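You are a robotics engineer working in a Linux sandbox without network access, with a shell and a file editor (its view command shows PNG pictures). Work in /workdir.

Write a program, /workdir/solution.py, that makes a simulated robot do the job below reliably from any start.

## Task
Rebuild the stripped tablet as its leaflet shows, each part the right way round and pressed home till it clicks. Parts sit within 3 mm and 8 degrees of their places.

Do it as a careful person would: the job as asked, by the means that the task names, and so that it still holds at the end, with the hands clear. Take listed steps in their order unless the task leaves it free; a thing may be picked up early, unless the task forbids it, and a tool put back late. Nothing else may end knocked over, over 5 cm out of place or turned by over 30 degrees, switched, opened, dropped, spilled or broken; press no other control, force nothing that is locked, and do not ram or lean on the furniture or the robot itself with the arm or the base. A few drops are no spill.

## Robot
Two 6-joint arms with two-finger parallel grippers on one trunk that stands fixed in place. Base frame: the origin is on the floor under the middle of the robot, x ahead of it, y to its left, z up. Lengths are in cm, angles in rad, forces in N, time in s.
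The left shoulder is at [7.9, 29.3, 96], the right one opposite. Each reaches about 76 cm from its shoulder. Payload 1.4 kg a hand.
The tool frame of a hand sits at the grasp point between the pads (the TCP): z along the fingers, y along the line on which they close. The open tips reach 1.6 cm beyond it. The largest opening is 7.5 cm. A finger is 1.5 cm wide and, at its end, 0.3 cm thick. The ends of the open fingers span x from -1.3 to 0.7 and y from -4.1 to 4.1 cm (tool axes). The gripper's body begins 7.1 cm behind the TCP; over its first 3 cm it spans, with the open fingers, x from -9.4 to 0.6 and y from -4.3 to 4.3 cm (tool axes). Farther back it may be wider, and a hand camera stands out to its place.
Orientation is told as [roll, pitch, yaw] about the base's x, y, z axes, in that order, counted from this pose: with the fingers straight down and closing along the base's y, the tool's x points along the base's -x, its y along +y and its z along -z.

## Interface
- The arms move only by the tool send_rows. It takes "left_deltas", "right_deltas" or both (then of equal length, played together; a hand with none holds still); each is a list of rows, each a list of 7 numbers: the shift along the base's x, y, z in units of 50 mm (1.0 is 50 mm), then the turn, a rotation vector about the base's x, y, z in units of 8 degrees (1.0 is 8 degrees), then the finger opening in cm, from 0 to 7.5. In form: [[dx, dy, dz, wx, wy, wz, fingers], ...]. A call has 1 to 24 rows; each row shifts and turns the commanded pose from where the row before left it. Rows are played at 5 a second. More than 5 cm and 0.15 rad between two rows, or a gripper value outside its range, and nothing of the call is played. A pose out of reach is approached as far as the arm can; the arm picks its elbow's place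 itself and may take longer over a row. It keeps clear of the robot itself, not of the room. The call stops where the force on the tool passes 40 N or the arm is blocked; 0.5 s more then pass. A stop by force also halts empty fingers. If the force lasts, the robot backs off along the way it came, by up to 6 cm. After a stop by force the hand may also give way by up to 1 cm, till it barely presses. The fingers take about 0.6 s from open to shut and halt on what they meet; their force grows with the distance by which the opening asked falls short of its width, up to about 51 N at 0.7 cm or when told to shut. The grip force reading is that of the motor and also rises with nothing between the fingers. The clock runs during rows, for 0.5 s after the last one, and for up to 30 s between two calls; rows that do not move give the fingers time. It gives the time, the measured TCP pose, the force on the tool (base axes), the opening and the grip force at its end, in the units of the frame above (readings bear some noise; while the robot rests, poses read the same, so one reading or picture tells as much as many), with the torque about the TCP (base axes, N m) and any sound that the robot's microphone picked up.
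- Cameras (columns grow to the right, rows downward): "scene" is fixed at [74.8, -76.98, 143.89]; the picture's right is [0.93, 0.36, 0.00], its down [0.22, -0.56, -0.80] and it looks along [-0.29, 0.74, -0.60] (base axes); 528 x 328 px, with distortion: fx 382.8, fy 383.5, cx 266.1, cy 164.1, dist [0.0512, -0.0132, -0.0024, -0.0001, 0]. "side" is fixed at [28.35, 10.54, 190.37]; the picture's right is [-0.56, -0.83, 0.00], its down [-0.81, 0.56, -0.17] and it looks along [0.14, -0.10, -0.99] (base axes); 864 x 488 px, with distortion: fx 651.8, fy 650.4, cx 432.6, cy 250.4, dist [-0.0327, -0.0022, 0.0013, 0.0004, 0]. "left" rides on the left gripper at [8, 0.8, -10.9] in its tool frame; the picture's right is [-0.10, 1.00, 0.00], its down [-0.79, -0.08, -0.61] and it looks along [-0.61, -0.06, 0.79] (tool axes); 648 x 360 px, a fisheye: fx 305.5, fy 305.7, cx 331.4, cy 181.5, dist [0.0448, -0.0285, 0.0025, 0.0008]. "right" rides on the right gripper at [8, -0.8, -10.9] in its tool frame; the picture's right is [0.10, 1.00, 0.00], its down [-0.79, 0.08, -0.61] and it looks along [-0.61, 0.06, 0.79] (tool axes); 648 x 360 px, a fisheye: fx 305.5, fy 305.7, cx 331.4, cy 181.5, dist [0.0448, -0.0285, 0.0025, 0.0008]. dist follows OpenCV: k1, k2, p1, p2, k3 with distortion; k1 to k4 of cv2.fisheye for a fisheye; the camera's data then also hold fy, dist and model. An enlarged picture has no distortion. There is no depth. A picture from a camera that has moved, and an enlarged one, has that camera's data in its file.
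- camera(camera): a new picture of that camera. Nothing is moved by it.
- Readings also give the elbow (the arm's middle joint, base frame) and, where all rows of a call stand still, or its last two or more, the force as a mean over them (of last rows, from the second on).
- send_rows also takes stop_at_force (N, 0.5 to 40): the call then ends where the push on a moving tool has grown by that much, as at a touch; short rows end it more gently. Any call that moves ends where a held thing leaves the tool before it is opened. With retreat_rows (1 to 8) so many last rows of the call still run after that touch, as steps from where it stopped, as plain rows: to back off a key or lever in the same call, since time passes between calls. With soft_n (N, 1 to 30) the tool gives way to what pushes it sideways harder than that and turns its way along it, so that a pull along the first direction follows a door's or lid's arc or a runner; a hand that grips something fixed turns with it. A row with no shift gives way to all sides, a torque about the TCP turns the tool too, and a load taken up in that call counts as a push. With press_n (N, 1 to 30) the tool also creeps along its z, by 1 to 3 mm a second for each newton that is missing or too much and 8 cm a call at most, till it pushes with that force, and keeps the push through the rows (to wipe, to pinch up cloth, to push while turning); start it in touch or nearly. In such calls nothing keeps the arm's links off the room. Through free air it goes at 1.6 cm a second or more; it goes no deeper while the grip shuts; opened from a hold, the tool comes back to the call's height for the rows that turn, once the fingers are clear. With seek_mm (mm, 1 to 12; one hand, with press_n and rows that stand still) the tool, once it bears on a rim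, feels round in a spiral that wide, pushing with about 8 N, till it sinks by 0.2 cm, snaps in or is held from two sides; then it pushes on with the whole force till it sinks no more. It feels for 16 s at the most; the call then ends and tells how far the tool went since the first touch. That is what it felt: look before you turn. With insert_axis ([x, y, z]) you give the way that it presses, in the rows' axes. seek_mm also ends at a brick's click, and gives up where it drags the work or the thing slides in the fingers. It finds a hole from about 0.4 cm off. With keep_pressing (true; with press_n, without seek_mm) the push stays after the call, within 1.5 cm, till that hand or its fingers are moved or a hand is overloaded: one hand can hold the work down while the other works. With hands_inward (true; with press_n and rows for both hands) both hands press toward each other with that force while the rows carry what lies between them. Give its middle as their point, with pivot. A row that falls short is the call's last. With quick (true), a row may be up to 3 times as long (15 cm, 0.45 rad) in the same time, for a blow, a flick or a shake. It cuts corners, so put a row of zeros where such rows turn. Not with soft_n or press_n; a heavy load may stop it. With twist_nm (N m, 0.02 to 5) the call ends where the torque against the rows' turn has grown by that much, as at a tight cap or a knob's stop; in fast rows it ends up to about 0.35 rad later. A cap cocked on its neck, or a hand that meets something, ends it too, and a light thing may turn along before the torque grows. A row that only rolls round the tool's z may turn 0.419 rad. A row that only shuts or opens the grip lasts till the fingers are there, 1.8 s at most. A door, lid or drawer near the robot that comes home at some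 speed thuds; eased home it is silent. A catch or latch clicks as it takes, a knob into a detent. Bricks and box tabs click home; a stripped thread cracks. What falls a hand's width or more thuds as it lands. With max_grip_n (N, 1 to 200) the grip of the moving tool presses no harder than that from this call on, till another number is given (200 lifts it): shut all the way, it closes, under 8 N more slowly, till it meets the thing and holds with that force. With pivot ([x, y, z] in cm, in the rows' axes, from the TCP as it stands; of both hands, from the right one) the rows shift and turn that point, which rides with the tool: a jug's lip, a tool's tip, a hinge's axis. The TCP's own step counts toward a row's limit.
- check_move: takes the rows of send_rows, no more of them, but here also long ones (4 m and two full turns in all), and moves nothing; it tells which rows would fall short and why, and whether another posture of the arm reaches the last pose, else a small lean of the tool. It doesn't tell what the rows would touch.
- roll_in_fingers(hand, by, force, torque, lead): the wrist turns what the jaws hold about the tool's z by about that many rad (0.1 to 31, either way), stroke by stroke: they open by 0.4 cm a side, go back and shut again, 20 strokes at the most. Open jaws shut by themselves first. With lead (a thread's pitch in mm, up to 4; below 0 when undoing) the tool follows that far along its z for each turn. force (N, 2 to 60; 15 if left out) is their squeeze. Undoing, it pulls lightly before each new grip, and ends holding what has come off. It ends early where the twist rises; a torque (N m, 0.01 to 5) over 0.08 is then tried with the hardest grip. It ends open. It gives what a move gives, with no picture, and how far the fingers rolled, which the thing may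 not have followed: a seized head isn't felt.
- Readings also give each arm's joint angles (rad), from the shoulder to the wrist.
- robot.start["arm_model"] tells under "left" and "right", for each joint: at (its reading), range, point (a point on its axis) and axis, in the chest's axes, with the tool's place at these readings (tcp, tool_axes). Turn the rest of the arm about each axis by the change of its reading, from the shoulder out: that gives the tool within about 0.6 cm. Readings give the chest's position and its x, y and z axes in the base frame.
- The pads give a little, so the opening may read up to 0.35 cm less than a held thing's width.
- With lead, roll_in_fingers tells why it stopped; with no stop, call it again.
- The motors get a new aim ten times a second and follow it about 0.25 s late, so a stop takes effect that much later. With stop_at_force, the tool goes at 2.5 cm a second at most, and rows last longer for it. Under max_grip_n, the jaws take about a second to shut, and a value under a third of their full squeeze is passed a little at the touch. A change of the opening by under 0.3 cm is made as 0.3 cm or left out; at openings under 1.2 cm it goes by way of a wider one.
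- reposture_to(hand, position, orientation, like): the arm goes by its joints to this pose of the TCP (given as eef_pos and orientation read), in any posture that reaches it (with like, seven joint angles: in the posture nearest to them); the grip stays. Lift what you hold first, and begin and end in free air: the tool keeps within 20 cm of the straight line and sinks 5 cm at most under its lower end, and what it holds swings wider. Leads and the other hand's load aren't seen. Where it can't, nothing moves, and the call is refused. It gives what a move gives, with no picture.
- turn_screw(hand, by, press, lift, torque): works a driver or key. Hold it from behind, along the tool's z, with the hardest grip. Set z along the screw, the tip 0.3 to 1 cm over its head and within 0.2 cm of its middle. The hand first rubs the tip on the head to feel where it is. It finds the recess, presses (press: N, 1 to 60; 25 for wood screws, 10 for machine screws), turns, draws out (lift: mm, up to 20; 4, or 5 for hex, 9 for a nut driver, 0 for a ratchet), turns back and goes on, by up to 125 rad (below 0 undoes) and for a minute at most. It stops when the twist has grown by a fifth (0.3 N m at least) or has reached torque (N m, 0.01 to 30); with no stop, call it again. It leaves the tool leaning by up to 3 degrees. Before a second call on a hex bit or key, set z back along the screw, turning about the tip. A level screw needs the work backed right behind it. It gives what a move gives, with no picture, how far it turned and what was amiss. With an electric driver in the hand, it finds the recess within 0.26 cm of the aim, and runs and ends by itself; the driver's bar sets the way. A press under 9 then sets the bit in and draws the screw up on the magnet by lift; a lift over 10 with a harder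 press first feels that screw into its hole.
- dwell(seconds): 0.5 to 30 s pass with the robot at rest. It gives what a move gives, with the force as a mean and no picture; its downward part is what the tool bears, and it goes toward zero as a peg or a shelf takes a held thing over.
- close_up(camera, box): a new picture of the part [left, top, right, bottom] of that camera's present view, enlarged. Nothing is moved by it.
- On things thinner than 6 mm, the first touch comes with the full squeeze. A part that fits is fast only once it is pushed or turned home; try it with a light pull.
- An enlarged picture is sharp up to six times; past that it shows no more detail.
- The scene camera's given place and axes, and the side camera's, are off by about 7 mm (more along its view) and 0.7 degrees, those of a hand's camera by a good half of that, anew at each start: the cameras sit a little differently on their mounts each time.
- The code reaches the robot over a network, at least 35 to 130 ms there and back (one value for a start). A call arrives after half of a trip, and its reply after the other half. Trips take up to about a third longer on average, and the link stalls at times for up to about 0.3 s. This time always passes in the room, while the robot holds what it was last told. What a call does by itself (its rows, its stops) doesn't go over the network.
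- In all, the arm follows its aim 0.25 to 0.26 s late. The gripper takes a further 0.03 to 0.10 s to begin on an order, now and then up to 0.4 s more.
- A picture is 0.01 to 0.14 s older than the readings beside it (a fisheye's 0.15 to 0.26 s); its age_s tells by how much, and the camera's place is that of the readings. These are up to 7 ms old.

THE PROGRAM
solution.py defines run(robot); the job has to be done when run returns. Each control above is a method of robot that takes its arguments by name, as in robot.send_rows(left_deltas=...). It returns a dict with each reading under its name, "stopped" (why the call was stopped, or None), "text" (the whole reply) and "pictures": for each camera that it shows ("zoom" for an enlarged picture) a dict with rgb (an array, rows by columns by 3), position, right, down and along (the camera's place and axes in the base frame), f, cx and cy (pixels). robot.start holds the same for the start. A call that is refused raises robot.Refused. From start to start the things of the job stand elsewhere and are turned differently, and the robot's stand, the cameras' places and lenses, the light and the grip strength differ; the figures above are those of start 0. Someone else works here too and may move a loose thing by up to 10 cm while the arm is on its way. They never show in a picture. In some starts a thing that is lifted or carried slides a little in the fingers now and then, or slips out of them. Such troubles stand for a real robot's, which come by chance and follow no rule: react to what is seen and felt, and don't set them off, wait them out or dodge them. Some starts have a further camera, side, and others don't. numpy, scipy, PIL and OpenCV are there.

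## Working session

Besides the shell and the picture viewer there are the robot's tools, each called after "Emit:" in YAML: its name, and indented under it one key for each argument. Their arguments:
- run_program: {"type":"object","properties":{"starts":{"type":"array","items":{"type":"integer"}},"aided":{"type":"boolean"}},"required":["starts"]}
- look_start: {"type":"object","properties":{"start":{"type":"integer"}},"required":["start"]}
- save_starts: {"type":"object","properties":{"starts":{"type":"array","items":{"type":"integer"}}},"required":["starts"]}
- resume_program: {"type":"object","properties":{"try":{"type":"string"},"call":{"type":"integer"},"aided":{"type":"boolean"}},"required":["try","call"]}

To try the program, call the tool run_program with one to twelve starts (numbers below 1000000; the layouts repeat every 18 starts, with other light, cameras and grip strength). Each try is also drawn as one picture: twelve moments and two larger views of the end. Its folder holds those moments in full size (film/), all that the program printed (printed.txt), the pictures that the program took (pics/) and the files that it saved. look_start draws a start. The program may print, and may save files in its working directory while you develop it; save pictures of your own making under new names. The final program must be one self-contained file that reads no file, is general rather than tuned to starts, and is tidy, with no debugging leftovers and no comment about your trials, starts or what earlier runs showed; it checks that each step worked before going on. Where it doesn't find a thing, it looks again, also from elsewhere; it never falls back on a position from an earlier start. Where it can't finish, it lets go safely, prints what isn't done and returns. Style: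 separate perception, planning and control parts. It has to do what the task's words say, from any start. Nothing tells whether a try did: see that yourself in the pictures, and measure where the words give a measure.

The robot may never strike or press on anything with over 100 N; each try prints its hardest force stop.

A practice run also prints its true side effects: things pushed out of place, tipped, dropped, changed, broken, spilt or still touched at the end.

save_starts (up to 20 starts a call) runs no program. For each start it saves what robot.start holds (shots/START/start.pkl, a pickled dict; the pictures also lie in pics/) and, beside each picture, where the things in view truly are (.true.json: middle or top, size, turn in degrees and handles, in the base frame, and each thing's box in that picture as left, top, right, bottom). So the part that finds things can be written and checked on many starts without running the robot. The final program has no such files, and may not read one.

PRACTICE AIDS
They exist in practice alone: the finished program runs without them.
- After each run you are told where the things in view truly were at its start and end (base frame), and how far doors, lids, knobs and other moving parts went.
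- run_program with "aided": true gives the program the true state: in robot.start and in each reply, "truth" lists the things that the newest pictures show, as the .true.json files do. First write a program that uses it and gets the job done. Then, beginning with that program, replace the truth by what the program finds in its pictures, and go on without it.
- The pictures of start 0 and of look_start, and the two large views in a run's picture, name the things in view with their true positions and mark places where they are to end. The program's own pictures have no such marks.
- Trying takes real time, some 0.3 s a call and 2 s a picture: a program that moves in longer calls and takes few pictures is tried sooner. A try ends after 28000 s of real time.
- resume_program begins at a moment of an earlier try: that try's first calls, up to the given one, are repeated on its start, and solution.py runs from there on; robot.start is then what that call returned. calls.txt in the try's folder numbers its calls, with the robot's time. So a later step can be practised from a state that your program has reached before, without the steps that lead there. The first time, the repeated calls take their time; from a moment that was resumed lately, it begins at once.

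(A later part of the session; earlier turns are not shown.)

```bash
cd /workdir; cat src/20_vision.py src/25_scene.py
```

```text
# ============================================================================
# Perception
# ============================================================================
# Bodies are (model, pose) pairs. Everything here works in the camera's frame
# unless a camera pose is passed along.

class Picture:
    """A picture with its lens. `hidden` marks pixels that the fingers cover."""

    def __init__(self, data):
        self.rgb = np.asarray(data["rgb"]).astype(np.float32)
        self.shape = self.rgb.shape[:2]
        self.f = np.array([data["f"], data.get("fy", data["f"])], float)
        self.c = np.array([data["cx"], data["cy"]], float)
        self.lens = data.get("model")
        self.dist = np.array(data["dist"], float) if self.lens else None
        axes = np.c_[data["right"], data["down"], data["along"]]
        self.told = pose(data["position"], Rotation.from_matrix(axes).as_matrix())
        self.hidden = np.zeros(self.shape, bool)
        self._levels = {}

    def project(self, points):
        points = np.asarray(points, float)
        xy = points[..., :2] / np.maximum(points[..., 2:], 0.5)
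        r2 = (xy ** 2).sum(-1, keepdims=True)
        if self.lens == "fisheye":
            r = np.sqrt(r2) + 1e-9
            a = np.arctan(r)
            xy = xy * a * np.polyval(np.r_[self.dist[3::-1], 1], np.minimum(a, 1.25) ** 2) / r
        elif self.lens:
            k1, k2, p1, p2, k3 = self.dist
            r2, x, y = np.minimum(r2, 1.5), xy[..., :1], xy[..., 1:]
            xy = xy * np.polyval([k3, k2, k1, 1], r2) + np.concatenate(
                [2 * p1 * x * y + p2 * (r2 + 2 * x * x), p1 * (r2 + 2 * y * y) + 2 * p2 * x * y], -1)
        return xy * self.f + self.c

    def shows(self, uv, margin=0):
        """Which pixels lie in the picture and clear of the fingers."""
        h, w = self.shape
        u, v = uv[..., 0], uv[..., 1]
        inside = (u >= margin) & (v >= margin) & (u < w - 1 - margin) & (v < h - 1 - margin)
        return inside & ~self.hidden[np.clip(v, 0, h - 1).astype(int), np.clip(u, 0, w - 1).astype(int)]

    def blurred(self, scale):
        if scale not in self._levels:
            self._levels[scale] = cv2.GaussianBlur(self.rgb, (0, 0), 0.8 * scale)
        return self._levels[scale]


def sample(image, uv, interpolation=cv2.INTER_LINEAR):
    """The image's values at an array of pixel places."""
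    grid = uv.reshape(len(uv), -1, 2).astype(np.float32)
    out = cv2.remap(image, grid, None, interpolation, borderMode=cv2.BORDER_REPLICATE)
    return out.reshape(uv.shape[:-1] + image.shape[2:])


def render(bodies, project, shape, up, background=MAT):
    """Paint bodies from the lowest up. Returns colours and, per pixel, the
    number of the face that shows: 2 * block for a top, one more for a side."""
    colours = np.empty(shape + (3,), np.float32)
    colours[:] = background
    faces = np.full(shape, -1, np.float32)
    firsts = np.cumsum([0] + [len(model.blocks) for model, _ in bodies])

    def paint(uv, colour, face):
        outline = np.round(np.clip(uv, -4000, 4000) * 16).astype(np.int32)
        cv2.fillConvexPoly(colours, outline, colour, shift=4)
        cv2.fillConvexPoly(faces, outline, float(face), shift=4)

    heights = [up @ T[:3, 3] + (model.low[2] if model.low[2] < 0 else 0) for model, T in bodies]
    for k in np.argsort(heights, kind="stable"):
        model, T = bodies[k]
        for index, b in enumerate(model.blocks, firsts[k]):
            n = len(b.outline)
            points = apply(T, np.c_[np.tile(b.outline, (2, 1)), np.repeat([b.z1, b.z0], n)])
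            if points[:, 2].max() < 1:
                continue
            uv = project(points)
            if (uv.max(0) < 0).any() or (uv.min(0) > shape[::-1]).any():
                continue
            if b.z1 > b.z0:
                hull = cv2.convexHull(uv.astype(np.float32))[:, 0]
                paint(hull, tuple(0.55 * v for v in b.colour), 2 * index + 1)
            paint(uv[:n], b.colour, 2 * index)
    return colours, faces


Edges = namedtuple("Edges", "points normals places strength body")
Fit = namedtuple("Fit", "pose score count covariance shares")


def find_edges(picture, group, context, scale, reach):
    """Where the picture shows the edges that the group's bodies should make.

    For each visible edge point, up to three places along its normal (as
    normal . pixel) at which the colour changes in the expected way."""
    up = group[0][1][:3, 2]
    shape = tuple(int(np.ceil(n / scale)) for n in picture.shape)
    colours, faces = render(group + context, lambda p: picture.project(p) / scale, shape, up)
    parts, first = [], 0
    for k, (model, T) in enumerate(group):
        per_point = 0.1 * picture.f[0] / max(np.linalg.norm(T[:3, 3]), 8.0)
        every = slice(None, None, max(1, int(round(3.5 * scale / per_point))))
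        parts.append(np.c_[apply(T, model.points[every]), model.tangents[every] @ T[:3, :3].T,
                           2 * (first + model.owner[every]) + model.lower[every], model.shiny[every],
                           np.full(len(model.points[every]), k)])
        first += len(model.blocks)
    rows = np.vstack(parts)
    uv = picture.project(rows[:, :3])
    keep = (rows[:, 2] > 2) & picture.shows(uv, 2 * scale)
    rows, uv = rows[keep], uv[keep]
    if len(rows) < 4:
        return None
    along = unit(picture.project(rows[:, :3] + 0.01 * rows[:, 3:6]) - uv)
    normals = np.c_[-along[:, 1], along[:, 0]]
    probe = uv[:, None] / scale + normals[:, None] * np.array([-1.2, 1.9])[:, None]
    face, colour = sample(faces, probe, cv2.INTER_NEAREST), sample(colours, probe, cv2.INTER_NEAREST)
    change = colour[:, 1] - colour[:, 0]
    contrast = np.linalg.norm(change, axis=1)
    any_sign = (face[:, 1] < 0) | (rows[:, 7] > 0)
    keep = (face[:, 0] == rows[:, 6]) & (face[:, 1] != face[:, 0]) & (any_sign | (contrast > 38))
    keep &= picture.shows(uv + 3 * scale * normals) & picture.shows(uv - 3 * scale * normals)
    if keep.sum() < 4:
        return None
    rows, uv, along, normals, change, any_sign = (a[keep] for a in (rows, uv, along, normals, change, any_sign))

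    offsets = np.arange(-reach - 2, reach + 3) * scale
    grid = (uv[:, None, None] + normals[:, None, None] * offsets[:, None, None]
            + along[:, None, None] * (np.array([-1.3, 0, 1.3]) * scale)[:, None])
    profile = sample(picture.blurred(scale), grid).mean(2)
    slope = profile[:, 2:] - profile[:, :-2]
    size = np.linalg.norm(slope, axis=2)
    agree = (slope * unit(change)[:, None]).sum(2)
    response = np.where(any_sign[:, None], size, np.maximum(agree, 0))
    left, mid, right = response[:, :-2], response[:, 1:-1], response[:, 2:]
    peak = (mid > left) & (mid >= right) & (mid > 9) & (mid > 0.55 * size[:, 1:-1])
    peak &= mid > 0.25 * mid.max(1, keepdims=True)
    shift = 0.5 * (left - right) / np.minimum(left - 2 * mid + right, -1e-6)
    best = np.argsort(-mid * peak, axis=1)[:, :3]
    places = np.take_along_axis(offsets[2:-2] + shift * scale, best, 1) + (uv * normals).sum(1)[:, None]
    strength = np.take_along_axis(np.minimum(mid / 30, 1) * peak, best, 1)
    return Edges(rows[:, :3], normals, places, strength, rows[:, 8].astype(int))


def fit(picture, group, pivot, sigma, context=(), slack=0.3, start=None):
    """Move a rigid group of bodies till its edges lie on the picture's.

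    The group's poses are given relative to the frame `pivot`, whose expected
    pose in the camera's frame is known to `sigma` (three shifts and three
    turns in that frame). `slack` is how far off the first guess may look, in
    cm. The result holds the fitted pivot, the share of edges that matched (in
    all and per body), their number and the remaining uncertainty."""
    T = pivot if start is None else start
    prior = np.diag(1 / np.square(sigma))
    pixels = slack * picture.f[0] / np.linalg.norm((T @ group[0][1])[:3, 3])
    scales = [s for s in (8, 4, 2) if pixels > 3 * s]
    stages = [(s, 7, 4.0) for s in scales] + [(1, 7, 3.0), (1, 4, 1.2)]
    for scale, reach, width in stages:
        edges = find_edges(picture, [(m, T @ P) for m, P in group], list(context), scale, reach)
        if edges is None:
            return Fit(T, 0.0, 0, np.diag(np.square(sigma)), np.zeros(len(group)))
        local = apply(inv(T), edges.points)
        for tolerance in np.geomspace(width, 0.9, 6) * scale:
            points = apply(T, local)
            uv = picture.project(points)
            gaps = edges.places - (uv * edges.normals).sum(1)[:, None]
            weights = edges.strength / (1 + (gaps / tolerance) ** 2) ** 2
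            choice = weights.argmax(1)[:, None]
            gap, weight = np.take_along_axis(gaps, choice, 1)[:, 0], np.take_along_axis(weights, choice, 1)[:, 0]
            pull = np.stack([((picture.project(points + 0.01 * axis) - uv) * edges.normals).sum(1) / 0.01
                             for axis in T[:3, :3].T], 1)
            J = np.c_[pull, np.cross(local, pull)]
            weight = weight / (1.5 * scale) ** 2
            information = J.T @ (J * weight[:, None]) + prior
            T = T @ step(np.linalg.solve(information, J.T @ (weight * gap) - prior @ unstep(inv(pivot) @ T)))
    hit = ((np.abs(gaps) < 1.5) & (edges.strength > 0)).any(1)
    shares = np.array([hit[edges.body == k].mean() if (edges.body == k).sum() > 5 else np.nan
                       for k in range(len(group))])
    return Fit(T, hit.mean(), int(hit.sum()), np.linalg.inv(information), shares)


def edge_field(rgb, floor):
    """Colour gradients of about unit length, with hue weighed above brightness."""
    log = np.log(cv2.GaussianBlur(rgb, (0, 0), 1.0) + 25)
    channels = cv2.transform(log, np.array([[0.33, 0.34, 0.33], [1.4, -1.4, 0], [0.6, 0.6, -1.2]]))
    gx, gy = (cv2.Sobel(channels, cv2.CV_32F, dx, 1 - dx, scale=1 / 8) for dx in (1, 0))
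    size = np.sqrt((gx ** 2 + gy ** 2).sum(2, keepdims=True) + floor ** 2)
    return gx / size, gy / size


def search(picture, camera, group, centre, reach, yaws, density, backgrounds=(MAT,), count=3):
    """Likely poses of a level group within `reach` of `centre` (its frame's
    place in the base frame), best first, as (score, pose)."""
    radius = max(model.radius + np.linalg.norm(P[:2, 3]) for model, P in group) + 3 / density
    model, P = group[0]
    plane = centre[2] + P[2, 3] + model.blocks[0].z1
    eye, view = camera[:3, 3], inv(camera)
    half, span = int(radius * density) + 1, int(reach * density) + 1
    axis = np.arange(-half - span, half + span + 1) / density
    ground = np.stack(np.broadcast_arrays(centre[0] + axis[:, None], centre[1] + axis, plane), -1)
    points = apply(view, ground)
    uv = picture.project(points)
    seen = picture.shows(uv) & (points[..., 2] > 2)
    if not seen.any():
        return []
    shrink = picture.f[0] / np.median(np.linalg.norm(points[seen], axis=1)) / density
    top = sample(picture.blurred(max(1, int(0.5 * shrink))), uv)
    seen = cv2.erode(seen.astype(np.float32), np.ones((5, 5)))
    field = [g * seen[..., None] for g in edge_field(top, 0.025)]

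    def onto_plane(points):
        rays = points @ camera[:3, :3].T
        spot = eye[:2] + rays[:, :2] * (plane - eye[2]) / np.minimum(rays[:, 2:], -0.1)
        return ((spot - centre[:2]) * density + half)[:, ::-1] * 2 + 0.5

    found = []
    for yaw, background in itertools.product(yaws, backgrounds):
        T = view @ flat(*centre, yaw)
        size = 2 * half + 1
        colours, _ = render([(m, T @ P) for m, P in group], onto_plane, (2 * size, 2 * size), T[:3, 2], background)
        template = edge_field(cv2.resize(colours, (size, size), interpolation=cv2.INTER_AREA), 0.04)
        energy = sum((g ** 2).sum(2) for g in template)
        match = sum(cv2.matchTemplate(a, b, cv2.TM_CCORR) for a, b in zip(field, template))
        match /= cv2.matchTemplate(seen, energy, cv2.TM_CCORR) + 0.25 * energy.sum()
        for _ in range(count):
            i, j = np.unravel_index(match.argmax(), match.shape)
            found.append((1.25 * match[i, j], flat(centre[0] + (i - span) / density,
                                                   centre[1] + (j - span) / density, centre[2], yaw)))
            cv2.circle(match, (int(j), int(i)), int(0.4 * half) + 1, -1.0, -1)
    found.sort(key=lambda item: -item[0])
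    distinct = []
    for score, T in found:
        if all(np.linalg.norm(T[:2, 3] - U[:2, 3]) > 0.4 * radius or abs(wrap(yaw_of(T) - yaw_of(U))) > 0.6
               for _, U in distinct):
            distinct.append((score, T))
    return distinct[:count]



# The hand's frame has the tool's axes and lies midway between the fingertips,
# at the corner that faces the camera. FINGER holds one finger's corners in it.
HAND = pose((0.5, 0, 1.6))
FINGER_END = 0.95       # width of a finger's flat end
FINGER_ROUNDING = 0.11  # how far that end lies beyond the outline that the camera sees
FINGER = np.array([(x, y, z) for z, near, far, thick in ((0.05, 0.06, -1.0, 0.33), (-8.7, 0.3, -9.9, 2.5))
                   for x in (near, far) for y in (-0.04, thick)])
PALM = np.array(list(itertools.product((0.3, -10.0), (-6.5, 6.5), (-8.5, -12.0))))


def hide_hand(picture, mount, width):
    """Mark what the fingers and the palm cover, for a camera at `mount` in the hand."""
    mask = np.zeros(picture.shape, np.uint8)
    for corners in ((FINGER + (0, width / 2, 0)) * (1, side, 1) for side in (-1, 1)):
        paint_hull(mask, picture, apply(inv(mount), corners))
    paint_hull(mask, picture, apply(inv(mount), PALM))
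    picture.hidden = cv2.dilate(mask, np.ones((5, 5))) > 0


def paint_hull(mask, picture, corners):
    share = np.linspace(0, 1, 5)[:, None, None, None]
    points = (share * corners[:, None] + (1 - share) * corners).reshape(-1, 3)
    uv = np.clip(picture.project(points), -3000, 3000).astype(np.int32)
    cv2.fillConvexPoly(mask, cv2.convexHull(uv), 1)


def find_fingertips(pictures, mount, width):
    """The camera's true place in the hand, from pictures of the open fingers over
    different ground: only the fingers are dark in all of them. None if they don't show."""
    picture = pictures[0]
    bright = cv2.GaussianBlur(np.max([p.rgb[..., 1] for p in pictures], 0), (0, 0), 0.7)
    rays = []
    for side in (-1, 1):
        u, v = picture.project(apply(inv(mount), (0, side * width / 2, 0))).round().astype(int)
        patch = cv2.resize(bright[v - 35:v + 45, u - 50:u + 50], None, fx=4, fy=4, interpolation=cv2.INTER_CUBIC)
        low, high = np.percentile(patch, (3, 60))
        _, labels = cv2.connectedComponents((patch < (low + high) / 2).astype(np.uint8))
        if high < 1.5 * low or not labels[-1].any():
            return None
        finger = labels == np.bincount(labels[-1][labels[-1] > 0]).argmax()
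        top = np.flatnonzero(finger.any(1))[0]
        rows = np.arange(top + 28, min(top + 84, len(finger)))
        if top == 0 or len(rows) < 20:
            return None
        inner = [np.flatnonzero(finger[row])[0 if side > 0 else -1] - 0.5 * side for row in rows]
        tip = np.array([np.polyval(np.polyfit(rows, inner, 1), top), top - 0.5])
        rays.append(mount[:3, :3] @ np.r_[((tip + 0.5) / 4 - 0.5 + (u - 50, v - 35) - picture.c) / picture.f, 1])
    depths = np.linalg.lstsq(np.c_[-rays[0], rays[1]], (0, width, 0), rcond=None)[0]
    place = -(depths[0] * rays[0] + depths[1] * rays[1]) / 2 - (0, 0, FINGER_ROUNDING)
    return pose(place, mount[:3, :3]) if np.linalg.norm(place - mount[:3, 3]) < 1.0 else None


class Anchor:
    """A frame that stays put: a first guess of its pose, and how far off that may be."""

    def __init__(self, guess, sigma=(1.5, 1.5, 0.02, 0.001, 0.001, 0.03)):
        self.pose, self.sigma = guess, np.array(sigma)


class Belief:
    """How far a hand truly lies from where its motors read it.

    A Gaussian process over the sightings of anchors: steady offsets of the joints,
    the hand and the base, a part that changes with posture, a part that drifts
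    from look to look, and the error of each anchor's own guess."""

    JOINT, HAND, BASE = (0.01, 0.01, 0.015, 0.02, 0.02, 0.04), (0.4,) * 3 + (0.04,) * 3, (0.3,) * 3 + (0.005,) * 3
    POSTURE, DRIFT = np.repeat([0.3, 0.008], 3), np.repeat([0.08, 0.004], 3)
    MEMORY = 60

    def __init__(self, chain):
        self.chain, self.sightings, self.looks = chain, [], 0

    def _describe(self, q, anchor):
        hand = self.chain.forward(q) @ HAND
        steady = np.hstack([self.chain.jacobian(q) * self.JOINT,
                            np.kron(np.eye(2), hand[:3, :3]) * self.HAND, np.diag(self.BASE)])
        own = np.eye(6)
        own[:3, 3:] = np.cross(np.eye(3), hand[:3, 3] - anchor.pose[:3, 3]).T
        return q, self.looks, anchor, steady, own * anchor.sigma

    def _kernel(self, these, those):
        (q, t, anchor, steady, own), (q2, t2, anchor2, steady2, own2) = zip(*these), zip(*those)
        apart = np.linalg.norm(np.array(q)[:, None] - np.array(q2), axis=2)
        later = np.abs(np.subtract.outer(t, t2))
        same = np.array([[a is b for b in anchor2] for a in anchor], float)
        return (np.vstack(steady) @ np.vstack(steady2).T
                + np.kron(same, np.ones((6, 6))) * (np.vstack(own) @ np.vstack(own2).T)
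                + np.kron(np.exp(-apart ** 2 / 0.5), np.diag(self.POSTURE ** 2))
                + np.kron(np.exp(-later / 3 - apart / 0.4), np.diag(self.DRIFT ** 2)))

    def note(self, q, anchor, hand, covariance):
        """At the joint angles q the hand was seen at `hand`, taking the anchor's guess as true."""
        self.looks += 1
        read = self.chain.forward(q) @ HAND
        error = np.r_[hand[:3, 3] - read[:3, 3], rotvec(hand[:3, :3] @ read[:3, :3].T)]
        if len(self.sightings) >= self.MEMORY:
            angles = np.array([s[0][0] for s in self.sightings])
            apart = np.linalg.norm(angles[:, None] - angles, axis=2) + np.tril(np.full((len(angles),) * 2, 9.0))
            del self.sightings[apart[:-10].min(1).argmin()]
        self.sightings.append((self._describe(q, anchor), error, covariance))
        inputs, errors, noises = zip(*self.sightings)
        self.weights = np.linalg.solve(self._kernel(inputs, inputs) + block_diag(*noises), np.concatenate(errors))

    def error(self, q, anchor):
        if not self.sightings:
            return np.zeros(6)
        return self._kernel([self._describe(q, anchor)], [s[0] for s in self.sightings]) @ self.weights

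    def hand(self, q, anchor):
        error, read = self.error(q, anchor), self.chain.forward(q) @ HAND
        return pose(read[:3, 3] + error[:3], turn(error[3:]) @ read[:3, :3])

    def joints(self, hand, anchor):
        """The joint readings that put the hand at a pose."""
        q = self.chain.solve(hand @ inv(HAND))
        for _ in range(3):
            error = self.error(q, anchor)
            q = self.chain.solve(pose(hand[:3, 3] - error[:3], turn(-error[3:]) @ hand[:3, :3]) @ inv(HAND))
        return q


class Thing:
    """A model at a pose in an anchor's frame; while a hand holds it, in that hand's frame."""

    def __init__(self, kind, anchor, local=np.eye(4)):
        self.kind, self.model = kind, MODELS[kind]
        self.anchor, self.local = anchor, local
        self.holder = None

    @property
    def pose(self):
        return self.anchor.pose @ self.local


class Scene:
    """Everything found so far, kept up to date from the hands' pictures."""

    def __init__(self):
        self.things = []

    def add(self, kind, anchor, local=np.eye(4)):
        self.things.append(Thing(kind, anchor, local))
        return self.things[-1]

    def bodies(self, arm, camera, skip):
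        """The known things but those to skip, in the camera's frame."""
        return [(t.model, inv(arm.mount) @ t.local if t.holder else inv(camera) @ t.pose)
                for t in self.things if t not in skip and (t.holder is arm or t.holder is None and t.anchor)]

    def sight(self, arm, picture, anchor, skip=(), slack=0.5):
        """Tell the arm where it is from the things that rest on an anchor. False if they don't show."""
        members = [t for t in self.things if t.anchor is anchor and not t.holder and t not in skip]
        hand = arm.hand(anchor)
        camera = hand @ arm.mount
        pivot = flat(*hand[:3, 3])
        group = [(t.model, inv(pivot) @ t.pose) for t in members]
        context = self.bodies(arm, camera, members)
        sigma = (2, 2, 2, 0.1, 0.1, 0.1)
        best = fit(picture, group, inv(camera) @ pivot, sigma, context, slack)
        if best.score < 0.55:
            yaws = yaw_of(anchor.pose) + np.linspace(-0.16, 0.16, 5)
            level = [(t.model, t.local) for t in members]
            for _, T in search(picture, camera, level, anchor.pose[:3, 3], 5.0, yaws, 4, count=2):
                guess = inv(camera) @ T @ inv(anchor.pose) @ pivot
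                result = fit(picture, group, guess, sigma, context, 0.9)
                result = fit(picture, group, guess, sigma, context, 0.3, result.pose)
                best = max(best, result, key=lambda r: r.score * r.count)
        TRACE("sight", arm, picture, [(m, best.pose @ P) for m, P in group], context, best)
        if best.score < 0.4 or best.count < 150:
            return False
        hand = pivot @ inv(best.pose) @ inv(arm.mount)
        arm.belief.note(arm.q, anchor, hand, best.covariance + np.diag(np.repeat([0.005, 0.0005], 3) ** 2))
        return True

    def measure(self, arm, picture, thing, sigma, slack=0.4):
        """Fit one thing's pose, on its anchor or in the hand. The result's pose is the new local pose."""
        frame = inv(arm.mount) if thing.holder else inv(arm.camera(thing.anchor)) @ thing.anchor.pose
        context = self.bodies(arm, arm.camera(thing.anchor), [thing])
        result = fit(picture, [(thing.model, np.eye(4))], frame @ thing.local, sigma, context, slack)
        TRACE("measure " + thing.kind, arm, picture, [(thing.model, result.pose)], context, result)
        return result._replace(pose=inv(frame) @ result.pose)
```

```bash
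cd /workdir; cat src/30_kinematics.py src/40_arm.py; cat solution.py dev.py build.py
```

```text
# ============================================================================
# Planning
# ============================================================================

JOINTS = [0, 1, 3, 4, 5, 6]     # the six real joints among the seven readings
DOWN = np.diag([-1.0, 1.0, -1.0])   # the tool's axes with the fingers straight down


class Chain:
    """One arm: a turning base, three joints in its plane, and two at the wrist."""

    def __init__(self, start, side):
        model = start["arm_model"][side]
        chest = pose(start["chest position"], np.array(start["chest axes"]).T)
        self.limits = np.array(model["range"])[JOINTS]
        self.points = apply(chest, np.array(model["point"])[JOINTS])
        self.axes = unit(np.array(model["axis"])[JOINTS] @ chest[:3, :3].T)
        self.tool = chest @ pose(model["tcp"], Rotation.from_matrix(np.array(model["tool_axes"]).T).as_matrix())
        self.tool, self.points, self.axes = self.frames(-np.array(model["at"])[JOINTS])
        self.wrist = np.array([self.points[5, 0], self.points[4, 1], self.points[4, 2]])

    def frames(self, q):
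        """The tool's pose and every joint's point and axis at the angles q."""
        T, points, axes = np.eye(4), [], []
        for point, axis, angle in zip(self.points, self.axes, q):
            points.append(apply(T, point))
            axes.append(T[:3, :3] @ axis)
            R = turn(axis * angle)
            T = T @ pose(point - R @ point, R)
        return T @ self.tool, np.array(points), np.array(axes)

    def forward(self, q):
        return self.frames(q)[0]

    def jacobian(self, q):
        """Shift of the TCP and turn of the tool (base axes) per radian of each joint."""
        T, points, axes = self.frames(q)
        return np.vstack([np.cross(axes, T[:3, 3] - points).T, axes.T])

    def inverse(self, T):
        """Joint angles for a tool pose, and the room left to the nearest limit:
        cm of stretch, or tenths of a radian at a joint. Below zero it is out of reach."""
        base, shoulder, elbow, forearm = self.points[:4]
        wrist = apply(T @ inv(self.tool), self.wrist)
        azimuth = np.arctan2(wrist[1] - base[1], wrist[0] - base[0])
        plane = turn((0, 0, -azimuth))
        z = plane @ T[:3, 2]
        lean = np.arctan2(z[0], z[2]) % (2 * np.pi)
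        span = (plane @ (wrist - base) + base - shoulder
                - (self.wrist[2] - forearm[2]) * np.array([np.sin(lean), 0, np.cos(lean)]))[[0, 2]]
        upper, lower = (elbow - shoulder)[[0, 2]], (forearm - elbow)[[0, 2]]
        a, b, c = (np.linalg.norm(v) for v in (upper, lower, span))
        bend = np.arccos(np.clip((c * c - a * a - b * b) / (2 * a * b), -1, 1))
        q = np.zeros(6)
        q[0] = azimuth * self.axes[0, 2]
        q[1] = np.arctan2(*span) - np.arctan2(b * np.sin(bend), a + b * np.cos(bend))
        q[2] = bend - np.arctan2(*lower)
        q[3] = lean - q[1] - q[2]
        q[4] = np.arccos(np.clip(z[1] * self.tool[1, 2], -1, 1))
        R = turn((0, 0, azimuth)) @ turn((0, lean, 0)) @ turn(self.axes[4] * q[4])
        q[5] = rotvec(R.T @ T[:3, :3] @ self.tool[:3, :3].T) @ self.axes[5]
        margins = np.minimum(q - self.limits[:, 0], self.limits[:, 1] - q)
        return q, min(a + b - c, 10 * margins.min())

    def solve(self, T):
        """Joint angles that match a pose within reach exactly."""
        q = self.inverse(T)[0]
        for _ in range(2):
            now = self.forward(q)
            error = np.r_[T[:3, 3] - now[:3, 3], rotvec(T[:3, :3] @ now[:3, :3].T)]
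            q = q + np.clip(np.linalg.lstsq(self.jacobian(q), error, rcond=1e-5)[0], -0.01, 0.01)
        return q


# ============================================================================
# Control
# ============================================================================

OPEN = 7.5
PLAY = np.array([0.009, 0.028, 0.015, 0.018, 0.019, 0.013])     # how far a sliding joint trails its aim
STIFFNESS = np.array([8000, 8000, 8000, 1000, 1000, 1000.0])    # N cm per radian
CLOSE_VIEW = [200, 10, 460, 200]                                # the fingertips and what lies round them


class Arm:
    """One arm, steered joint by joint so that each joint's friction can be made up for."""

    def __init__(self, robot, side):
        self.robot, self.side = robot, side
        self.chain = Chain(robot.start, side)
        self.belief = Belief(self.chain)
        self.read(robot.start)
        self.command, self.opening = self.tool, OPEN
        self.mount = inv(self.tool @ HAND) @ Picture(robot.start["pictures"][side]).told
        self.play = np.array([PLAY, PLAY])      # going up, going down
        self.kick = self.play + 0.012           # the pulse that moves a joint by about a milliradian
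        self.heard = []

    # -- readings

    def read(self, reply):
        get = lambda name: np.array(reply[f"{self.side}_{name}"])
        tool = pose(get("eef_pos"), Rotation.from_euler("xyz", get("orientation")).as_matrix() @ DOWN)
        q = get("joint angles")[JOINTS]
        now = self.chain.forward(q)
        error = np.r_[tool[:3, 3] - now[:3, 3], rotvec(tool[:3, :3] @ now[:3, :3].T)]
        scale = np.repeat([0.1, 1.0], 3)
        J = self.chain.jacobian(q) * scale[:, None]
        self.q = q + np.linalg.solve(J.T @ J + np.eye(6), J.T @ (error * scale))
        self.tool = self.chain.forward(self.q)
        self.width, self.force = float(get("width")), get("ft_force")
        self.stopped = reply["stopped"]

    def hand(self, anchor):
        return self.belief.hand(self.q, anchor)

    def camera(self, anchor):
        return self.hand(anchor) @ self.mount

    def picture(self, wide=False):
        reply = self.robot.camera(camera=self.side) if wide else self.robot.close_up(camera=self.side, box=CLOSE_VIEW)
        picture = Picture(reply["pictures"][self.side if wide else "zoom"])
        hide_hand(picture, self.mount, self.width)
        return picture

    # -- raw motion

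    def send(self, aims, **options):
        """Play joint aims, one a row. False if the robot stopped short."""
        rows = []
        for aim in aims:
            T = self.chain.forward(aim)
            shift, spin = T[:3, 3] - self.command[:3, 3], rotvec(T[:3, :3] @ self.command[:3, :3].T)
            count = int(max(np.linalg.norm(shift) / 4.9, np.linalg.norm(spin) / 0.147)) + 1
            rows += [(np.r_[shift / 5, np.degrees(spin) / 8] / count).tolist() + [self.opening]] * count
            self.command = T
        self.aim = aims[-1]
        for first in range(0, len(rows), 24):
            reply = self.robot.send_rows(**{f"{self.side}_deltas": rows[first:first + 24]}, **options)
            self.read(reply)
            self.listen(reply)
            if self.stopped:
                self.command, self.aim = self.tool, self.q
                return False
        return True

    def listen(self, reply):
        for line in reply["text"].splitlines():
            if "sound" in line or "click" in line or "heard" in line:
                self.heard.append(line)

    def reposture(self, T):
        """Go to a tool pose in one swing; this also tells where the command stands."""
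        rpy = Rotation.from_matrix(T[:3, :3] @ DOWN).as_euler("xyz")
        self.read(self.robot.reposture_to(hand=self.side, position=T[:3, 3].tolist(), orientation=rpy.tolist()))
        self.command, self.aim = T, self.chain.solve(T)

    def rest(self):
        """The aim at which no joint is urged either way."""
        return self.q + (self.play[0] - self.play[1]) / 2

    def lead(self, direction):
        """How far the aim must run ahead of joints that are to move that way."""
        return np.where(direction > 0, self.play[0], 0) - np.where(direction < 0, self.play[1], 0) \
            + np.where(direction == 0, (self.play[0] - self.play[1]) / 2, 0)

    def follow(self, path, free=True):
        """Move through joint angles, one a row, and come to rest at the last."""
        path = np.array([self.q, *path])
        direction, aims, run = np.zeros(6), [], np.zeros(6)
        for k in range(1, len(path)):
            ahead = path[min(k + 2, len(path) - 1)] - path[k - 1]
            turning = np.where(np.abs(ahead) > 0.003, np.sign(ahead), direction)
            run = np.where(turning == direction, run, 0) + np.abs(path[k] - path[k - 1])
            direction = turning
            aims.append(path[k] + self.lead(direction))
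        if not self.send(aims + aims[-1:]):
            return False
        if free:
            lag = np.clip((self.aim - self.q) * direction, 0.3 * PLAY, 2.2 * PLAY)
            for row, way in enumerate((1, -1)):
                self.play[row] += np.where((direction == way) & (run > 0.015), 0.35 * (lag - self.play[row]), 0)
        return True

    def line(self, start, end, pace):
        """Joint angles from start to end, eased, with the tool's height changing evenly."""
        A, B = self.chain.forward(start), self.chain.forward(end)
        length = max(np.linalg.norm(B[:3, 3] - A[:3, 3]) / pace, np.abs(end - start).max() / 0.11)
        path = []
        for share in np.linspace(0, 1, int(1.25 * length) + 3)[1:]:
            share = 0.5 * share + 0.25 * (1 - np.cos(np.pi * share))
            T = self.chain.forward(start + share * (end - start))
            T[2, 3] = A[2, 3] + share * (B[2, 3] - A[2, 3])
            path.append(self.chain.inverse(T)[0])
        return path[:-1] + [end]

    def glide(self, goal, pace=1.5):
        return self.follow(self.line(self.q, goal, pace))

    def raised(self, q, height):
        """The same pose with the tool at least that high."""
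        T = self.chain.forward(q)
        T[2, 3] = max(T[2, 3], height)
        return self.chain.solve(T)

    def travel(self, goal, height):
        """Up, across with the tool at that height, and down to the goal."""
        stations, path = [self.q, self.raised(self.q, height), self.raised(goal, height), goal], []
        for start, end, pace in zip(stations, stations[1:], (2.0, 4.0, 1.5)):
            if np.abs(end - start).max() > 0.002:
                path += self.line(start, end, pace)
        return self.follow(path) if path else True

    def pulse(self, steps):
        """Move stuck joints by a few milliradians with short pulses, learning how strong they must be."""
        moving, down = np.abs(steps) > 0.0006, (steps < 0).astype(int)
        counts = np.clip(np.round(np.abs(steps) / 0.003), 1, 3) * moving
        each = np.abs(steps) / np.maximum(counts, 1)
        size = self.kick[down, range(6)] + 2.5 * np.minimum(each - 0.001, 0.004)
        before, rest = self.q, self.rest()
        aims = [] if np.abs(self.aim - rest).max() < 0.008 else [rest]
        for k in range(int(counts.max())):
            aims += [np.where(counts > k, before + np.sign(steps) * size, rest), rest]
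        self.send(aims)
        short = (np.abs(steps) - (self.q - before) * np.sign(steps)) / np.maximum(counts, 1)
        self.kick[down, range(6)] += moving * np.clip(1.5 * short, -0.005, 0.005)
        self.kick = np.clip(self.kick, 0.6 * PLAY, PLAY + 0.05)

    def settle(self, goal, weights, tries=8):
        """Bring the joints so near the goal that `weights` times the error is shorter than one."""
        cost = np.diag(1 / np.array([0.006, 0.006, 0.003, 0.02, 0.02, 0.03]) ** 2)
        for _ in range(tries):
            error = weights @ (goal - self.q)
            if np.linalg.norm(error) < 1:
                return True
            steps = np.linalg.solve(9 * weights.T @ weights + cost, 9 * weights.T @ error)
            if np.abs(steps).max() > 0.02:
                self.glide(goal)
            else:
                self.pulse(steps)
        return np.linalg.norm(weights @ (goal - self.q)) < 1

    def fingers(self, opening, **options):
        self.opening = float(np.clip(opening, 0, OPEN))
        self.send([self.aim], **options)

    def pushing(self, q, force, point):
        """The aim that makes a point of the tool, blocked at the angles q, push straight down."""
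        J, lever = self.chain.jacobian(q), point - self.chain.forward(q)[:3, 3]
        return q - force * (J[2] + np.cross(J[3:].T, lever)[:, 2]) / STIFFNESS
import sys; sys.path.insert(0,'/workdir')
from dev import *
TIP={'main board':0,'socket board':0,'large can':.08,'small can':.08,'heat sink':.03,'ribbon':.1,'modem':.1}
def grip(kind,k,pitch):
    R=turn((0,0,k*np.pi/2)); back=-np.interp(np.degrees(pitch),[-20,0,10,20,35],[-.85,-.55,-.4,-.25,-.08])
    return pose(R@[-back,0,TIP.get(kind,.2)+FINGER_END*max(0,np.sin(-pitch))],R@turn((0,-pitch,0))@DOWN)
def up(T,h): return flat(0,0,h)@T
def weights(arm,q,point,sx,sy,sz,tilt,yaw,slide=False):
    J=arm.chain.jacobian(q); T=arm.chain.forward(q); P=J[:3]+np.cross(J[3:].T,point-T[:3,3]).T
    if slide: P=P-np.outer(np.r_[P[:2,1]/P[2,1],0],P[2])
    y=unit(T[:3,1]*[1,1,0]); x=np.cross(y,[0,0,1])
    return np.vstack([x@P/sx,y@P/sy,P[2]/sz,J[3]/tilt,J[4]/tilt,J[5]/yaw])
def run(robot):
    S=Scene(); arms={s:Arm(robot,s) for s in('left','right')}
    pic=Picture(robot.start['pictures']['side']); A={}
    for name,c in (('shell',(45,5,74.55)),('large tray',(45,-20,74.6)),('small tray',(40,35,74.6))):
        g=[(MODELS[name],np.eye(4))]+[(MODELS[k],flat(x,y,PEDESTAL)) for k,x,y in TRAYS.get(name,[]) if k!='battery']
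        T=search(pic,pic.told,g,np.array(c),28,np.radians(np.arange(-135,-44,5)),2)[0][1]
        A[name]=Anchor(levelled(pic.told@fit(pic,g,inv(pic.told)@T,(2,2,.3,.01,.01,.1),slack=1.).pose,c[2])); S.add(name,A[name])
        for k,x,y in TRAYS.get(name,[]):
            if k!='battery': S.add(k,A[name],flat(x,y,PEDESTAL))
    sh=A['shell']
    for s,sg in (('left',1),('right',-1)):
        a=arms[s]; a.reposture(a.tool); pics=[]
        for d in ((-3,4),(0,7),(2,3)):
            a.travel(a.belief.joints(pose(sh.pose[:3,3]+[d[0],d[1]*sg,7],DOWN),sh),86 if not pics else 0); pics.append(a.picture())
        m=find_fingertips(pics,a.mount,7.5); print(s,'mount',m[:3,3]-a.mount[:3,3]); a.mount=m
        S.sight(a,pics[-1],sh,slack=1.)
        a.travel(a.chain.solve(pose((30,35*sg,90),DOWN)),88)
    def report(a,tag):
        print(tag,'w %.2f'%a.width,'F',a.force,'lag',a.aim-a.q,a.heard,a.stopped,flush=True); a.heard=[]
    def do(side,si,k,pitch,offset=(0,0)):
        a=arms[side]; seat=SEATS[si]; t=[t for t in S.things if t.kind==seat.kind and t.anchor is not sh][0]; an=t.anchor
        G=grip(t.kind,k,np.radians(pitch)); size=t.model.size[1-k%2]; a.opening=min(7.5,size+1.4); print('=====',t.kind,side,k,pitch,offset)
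        a.travel(a.belief.joints(up(t.pose@G,3),an),82)
        for h in (3,0,0):
            p=a.picture(); S.sight(a,p,an,[t]); r=S.measure(a,p,t,(.5,.5,.002,.001,.001,.1)); print('part',unstep(inv(t.local)@r.pose)); t.local=r.pose
            print('hand err',unstep(inv(t.pose@G)@a.hand(an)))
            q=a.belief.joints(t.pose@G,an)
            if h: a.glide(q)
            else: print('settle',a.settle(q,weights(a,q,t.pose[:3,3],.1,.12,.04,.02,.02)),unstep(inv(t.pose@G)@a.hand(an)))
        a.fingers(0,max_grip_n=25); a.send([a.rest()]); report(a,'closed')
        p=a.picture(); S.sight(a,p,an,[t]); r=S.measure(a,p,t,(.3,.3,.01,.005,.005,.1)); print('part',unstep(inv(t.local)@r.pose)); t.local=r.pose
        t.local=inv(a.hand(an))@t.pose; t.holder=a; print('in hand',unstep(G@t.local))
        goal=sh.pose@flat(*seat.at)@flat(*offset)
        a.travel(a.belief.joints(up(goal,2.5)@inv(t.local),sh),81); t.anchor=sh
        for i,h in enumerate((.9,.4,.4,.4,.4)):
            p=a.picture(); S.sight(a,p,sh); r=S.measure(a,p,t,(.1,.1,.02,.02,.02,.05),.2); print('slip',unstep(inv(t.local)@r.pose)); t.local=r.pose
            q=a.belief.joints(up(goal,.09)@inv(t.local),sh); J=a.chain.jacobian(q); q[1]+=(h-.09)/J[2,1]; rad=t.model.radius
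            Wt=weights(a,q,goal[:3,3],.04,.04,.12,min(.03,.06/rad),min(.025,.04/rad),True); e=Wt@(q-a.q); print('off',e,unstep(inv(goal)@a.hand(sh)@t.local))
            if i>1 and np.linalg.norm(e)<1.3: break
            if i==0: a.glide(q)
            else: print('settle',a.settle(q,Wt))
        def where(tag):
            report(a,tag); p=a.picture(); S.sight(a,p,sh); r=S.measure(a,p,t,(.1,.1,.05,.05,.05,.05),.2); print('   slip',unstep(inv(t.local)@r.pose),'at',unstep(inv(sh.pose@flat(*seat.at))@a.hand(sh)@r.pose))
        rest=a.rest(); aim=rest.copy(); aim[1]=a.q[1]+a.play[0,1]; d=np.zeros(6); d[1]=-1.1/J[2,1]
        a.send([aim+d*s for s in(0,.25,.5,.75,1,1)]); where('touch'); q0=a.q.copy()
        for F in (8,14,20,28):
            f=a.pushing(q0,F,goal[:3,3]); f[1]+=a.play[0,1]; a0=a.aim
            a.send([a0+(f-a0)*s for s in(.33,.66,1,1)]); heard=bool(a.heard); where('press %d'%F)
            if heard: break
        f=a.rest(); a0=a.aim; a.send([a0+(f-a0)*s for s in(.33,.66,1)])
        a.fingers(size+.6); t.local=flat(*seat.at); t.holder=None; report(a,'open')
        a.glide(a.belief.joints(up(goal@G,2.5),sh)); a.fingers(size+2)
        p=a.picture(); S.sight(a,p,sh,[t]); r=S.measure(a,p,t,(.5,.5,.02,.01,.01,.1)); print('FINAL',unstep(inv(t.local)@r.pose)); t.local=r.pose
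    park=lambda s,sg: arms[s].travel(arms[s].chain.solve(pose((30,35*sg,90),DOWN)),84)
    do('right',0,2,20); do('right',1,1,0); park('right',-1)
    do('left',13,1,0); do('left',14,1,10,(.2,0))
import core,pickle,time,os
from core import *
np.set_printoptions(precision=3,suppress=True,linewidth=170)
N=[0]; seen={}
def trace(tag,arm,picture,group,context,result):
    if not hasattr(picture,'n'):
        N[0]+=1; picture.n=N[0]
    key={id(m):k for k,m in MODELS.items()}
    os.makedirs('tr',exist_ok=True)
    f='tr/%04d.pkl'%picture.n
    if not os.path.exists(f):
        pickle.dump(dict(jpg=cv2.imencode('.jpg',picture.rgb.astype(np.uint8),[1,93,cv2.IMWRITE_JPEG_SAMPLING_FACTOR,cv2.IMWRITE_JPEG_SAMPLING_FACTOR_444])[1],f=picture.f,c=picture.c,lens=picture.lens,dist=picture.dist,told=picture.told,mount=arm.mount if arm else None,width=arm.width if arm else None,side=arm.side if arm else None,q=arm.q if arm else None),open(f,'wb'))
    pickle.dump((tag,[(key[id(m)],T) for m,T in group],[(key[id(m)],T) for m,T in context],result.score),open(f,'ab'))
    print('   #%d %s %.2f %d'%(picture.n,tag,result.score,result.count),flush=True)
core.TRACE=trace
import glob,sys
src=''.join(open(f).read() for f in sorted(glob.glob('/workdir/src/*.py')))
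open('/workdir/core.py','w').write(src.rstrip()+'\n')
```

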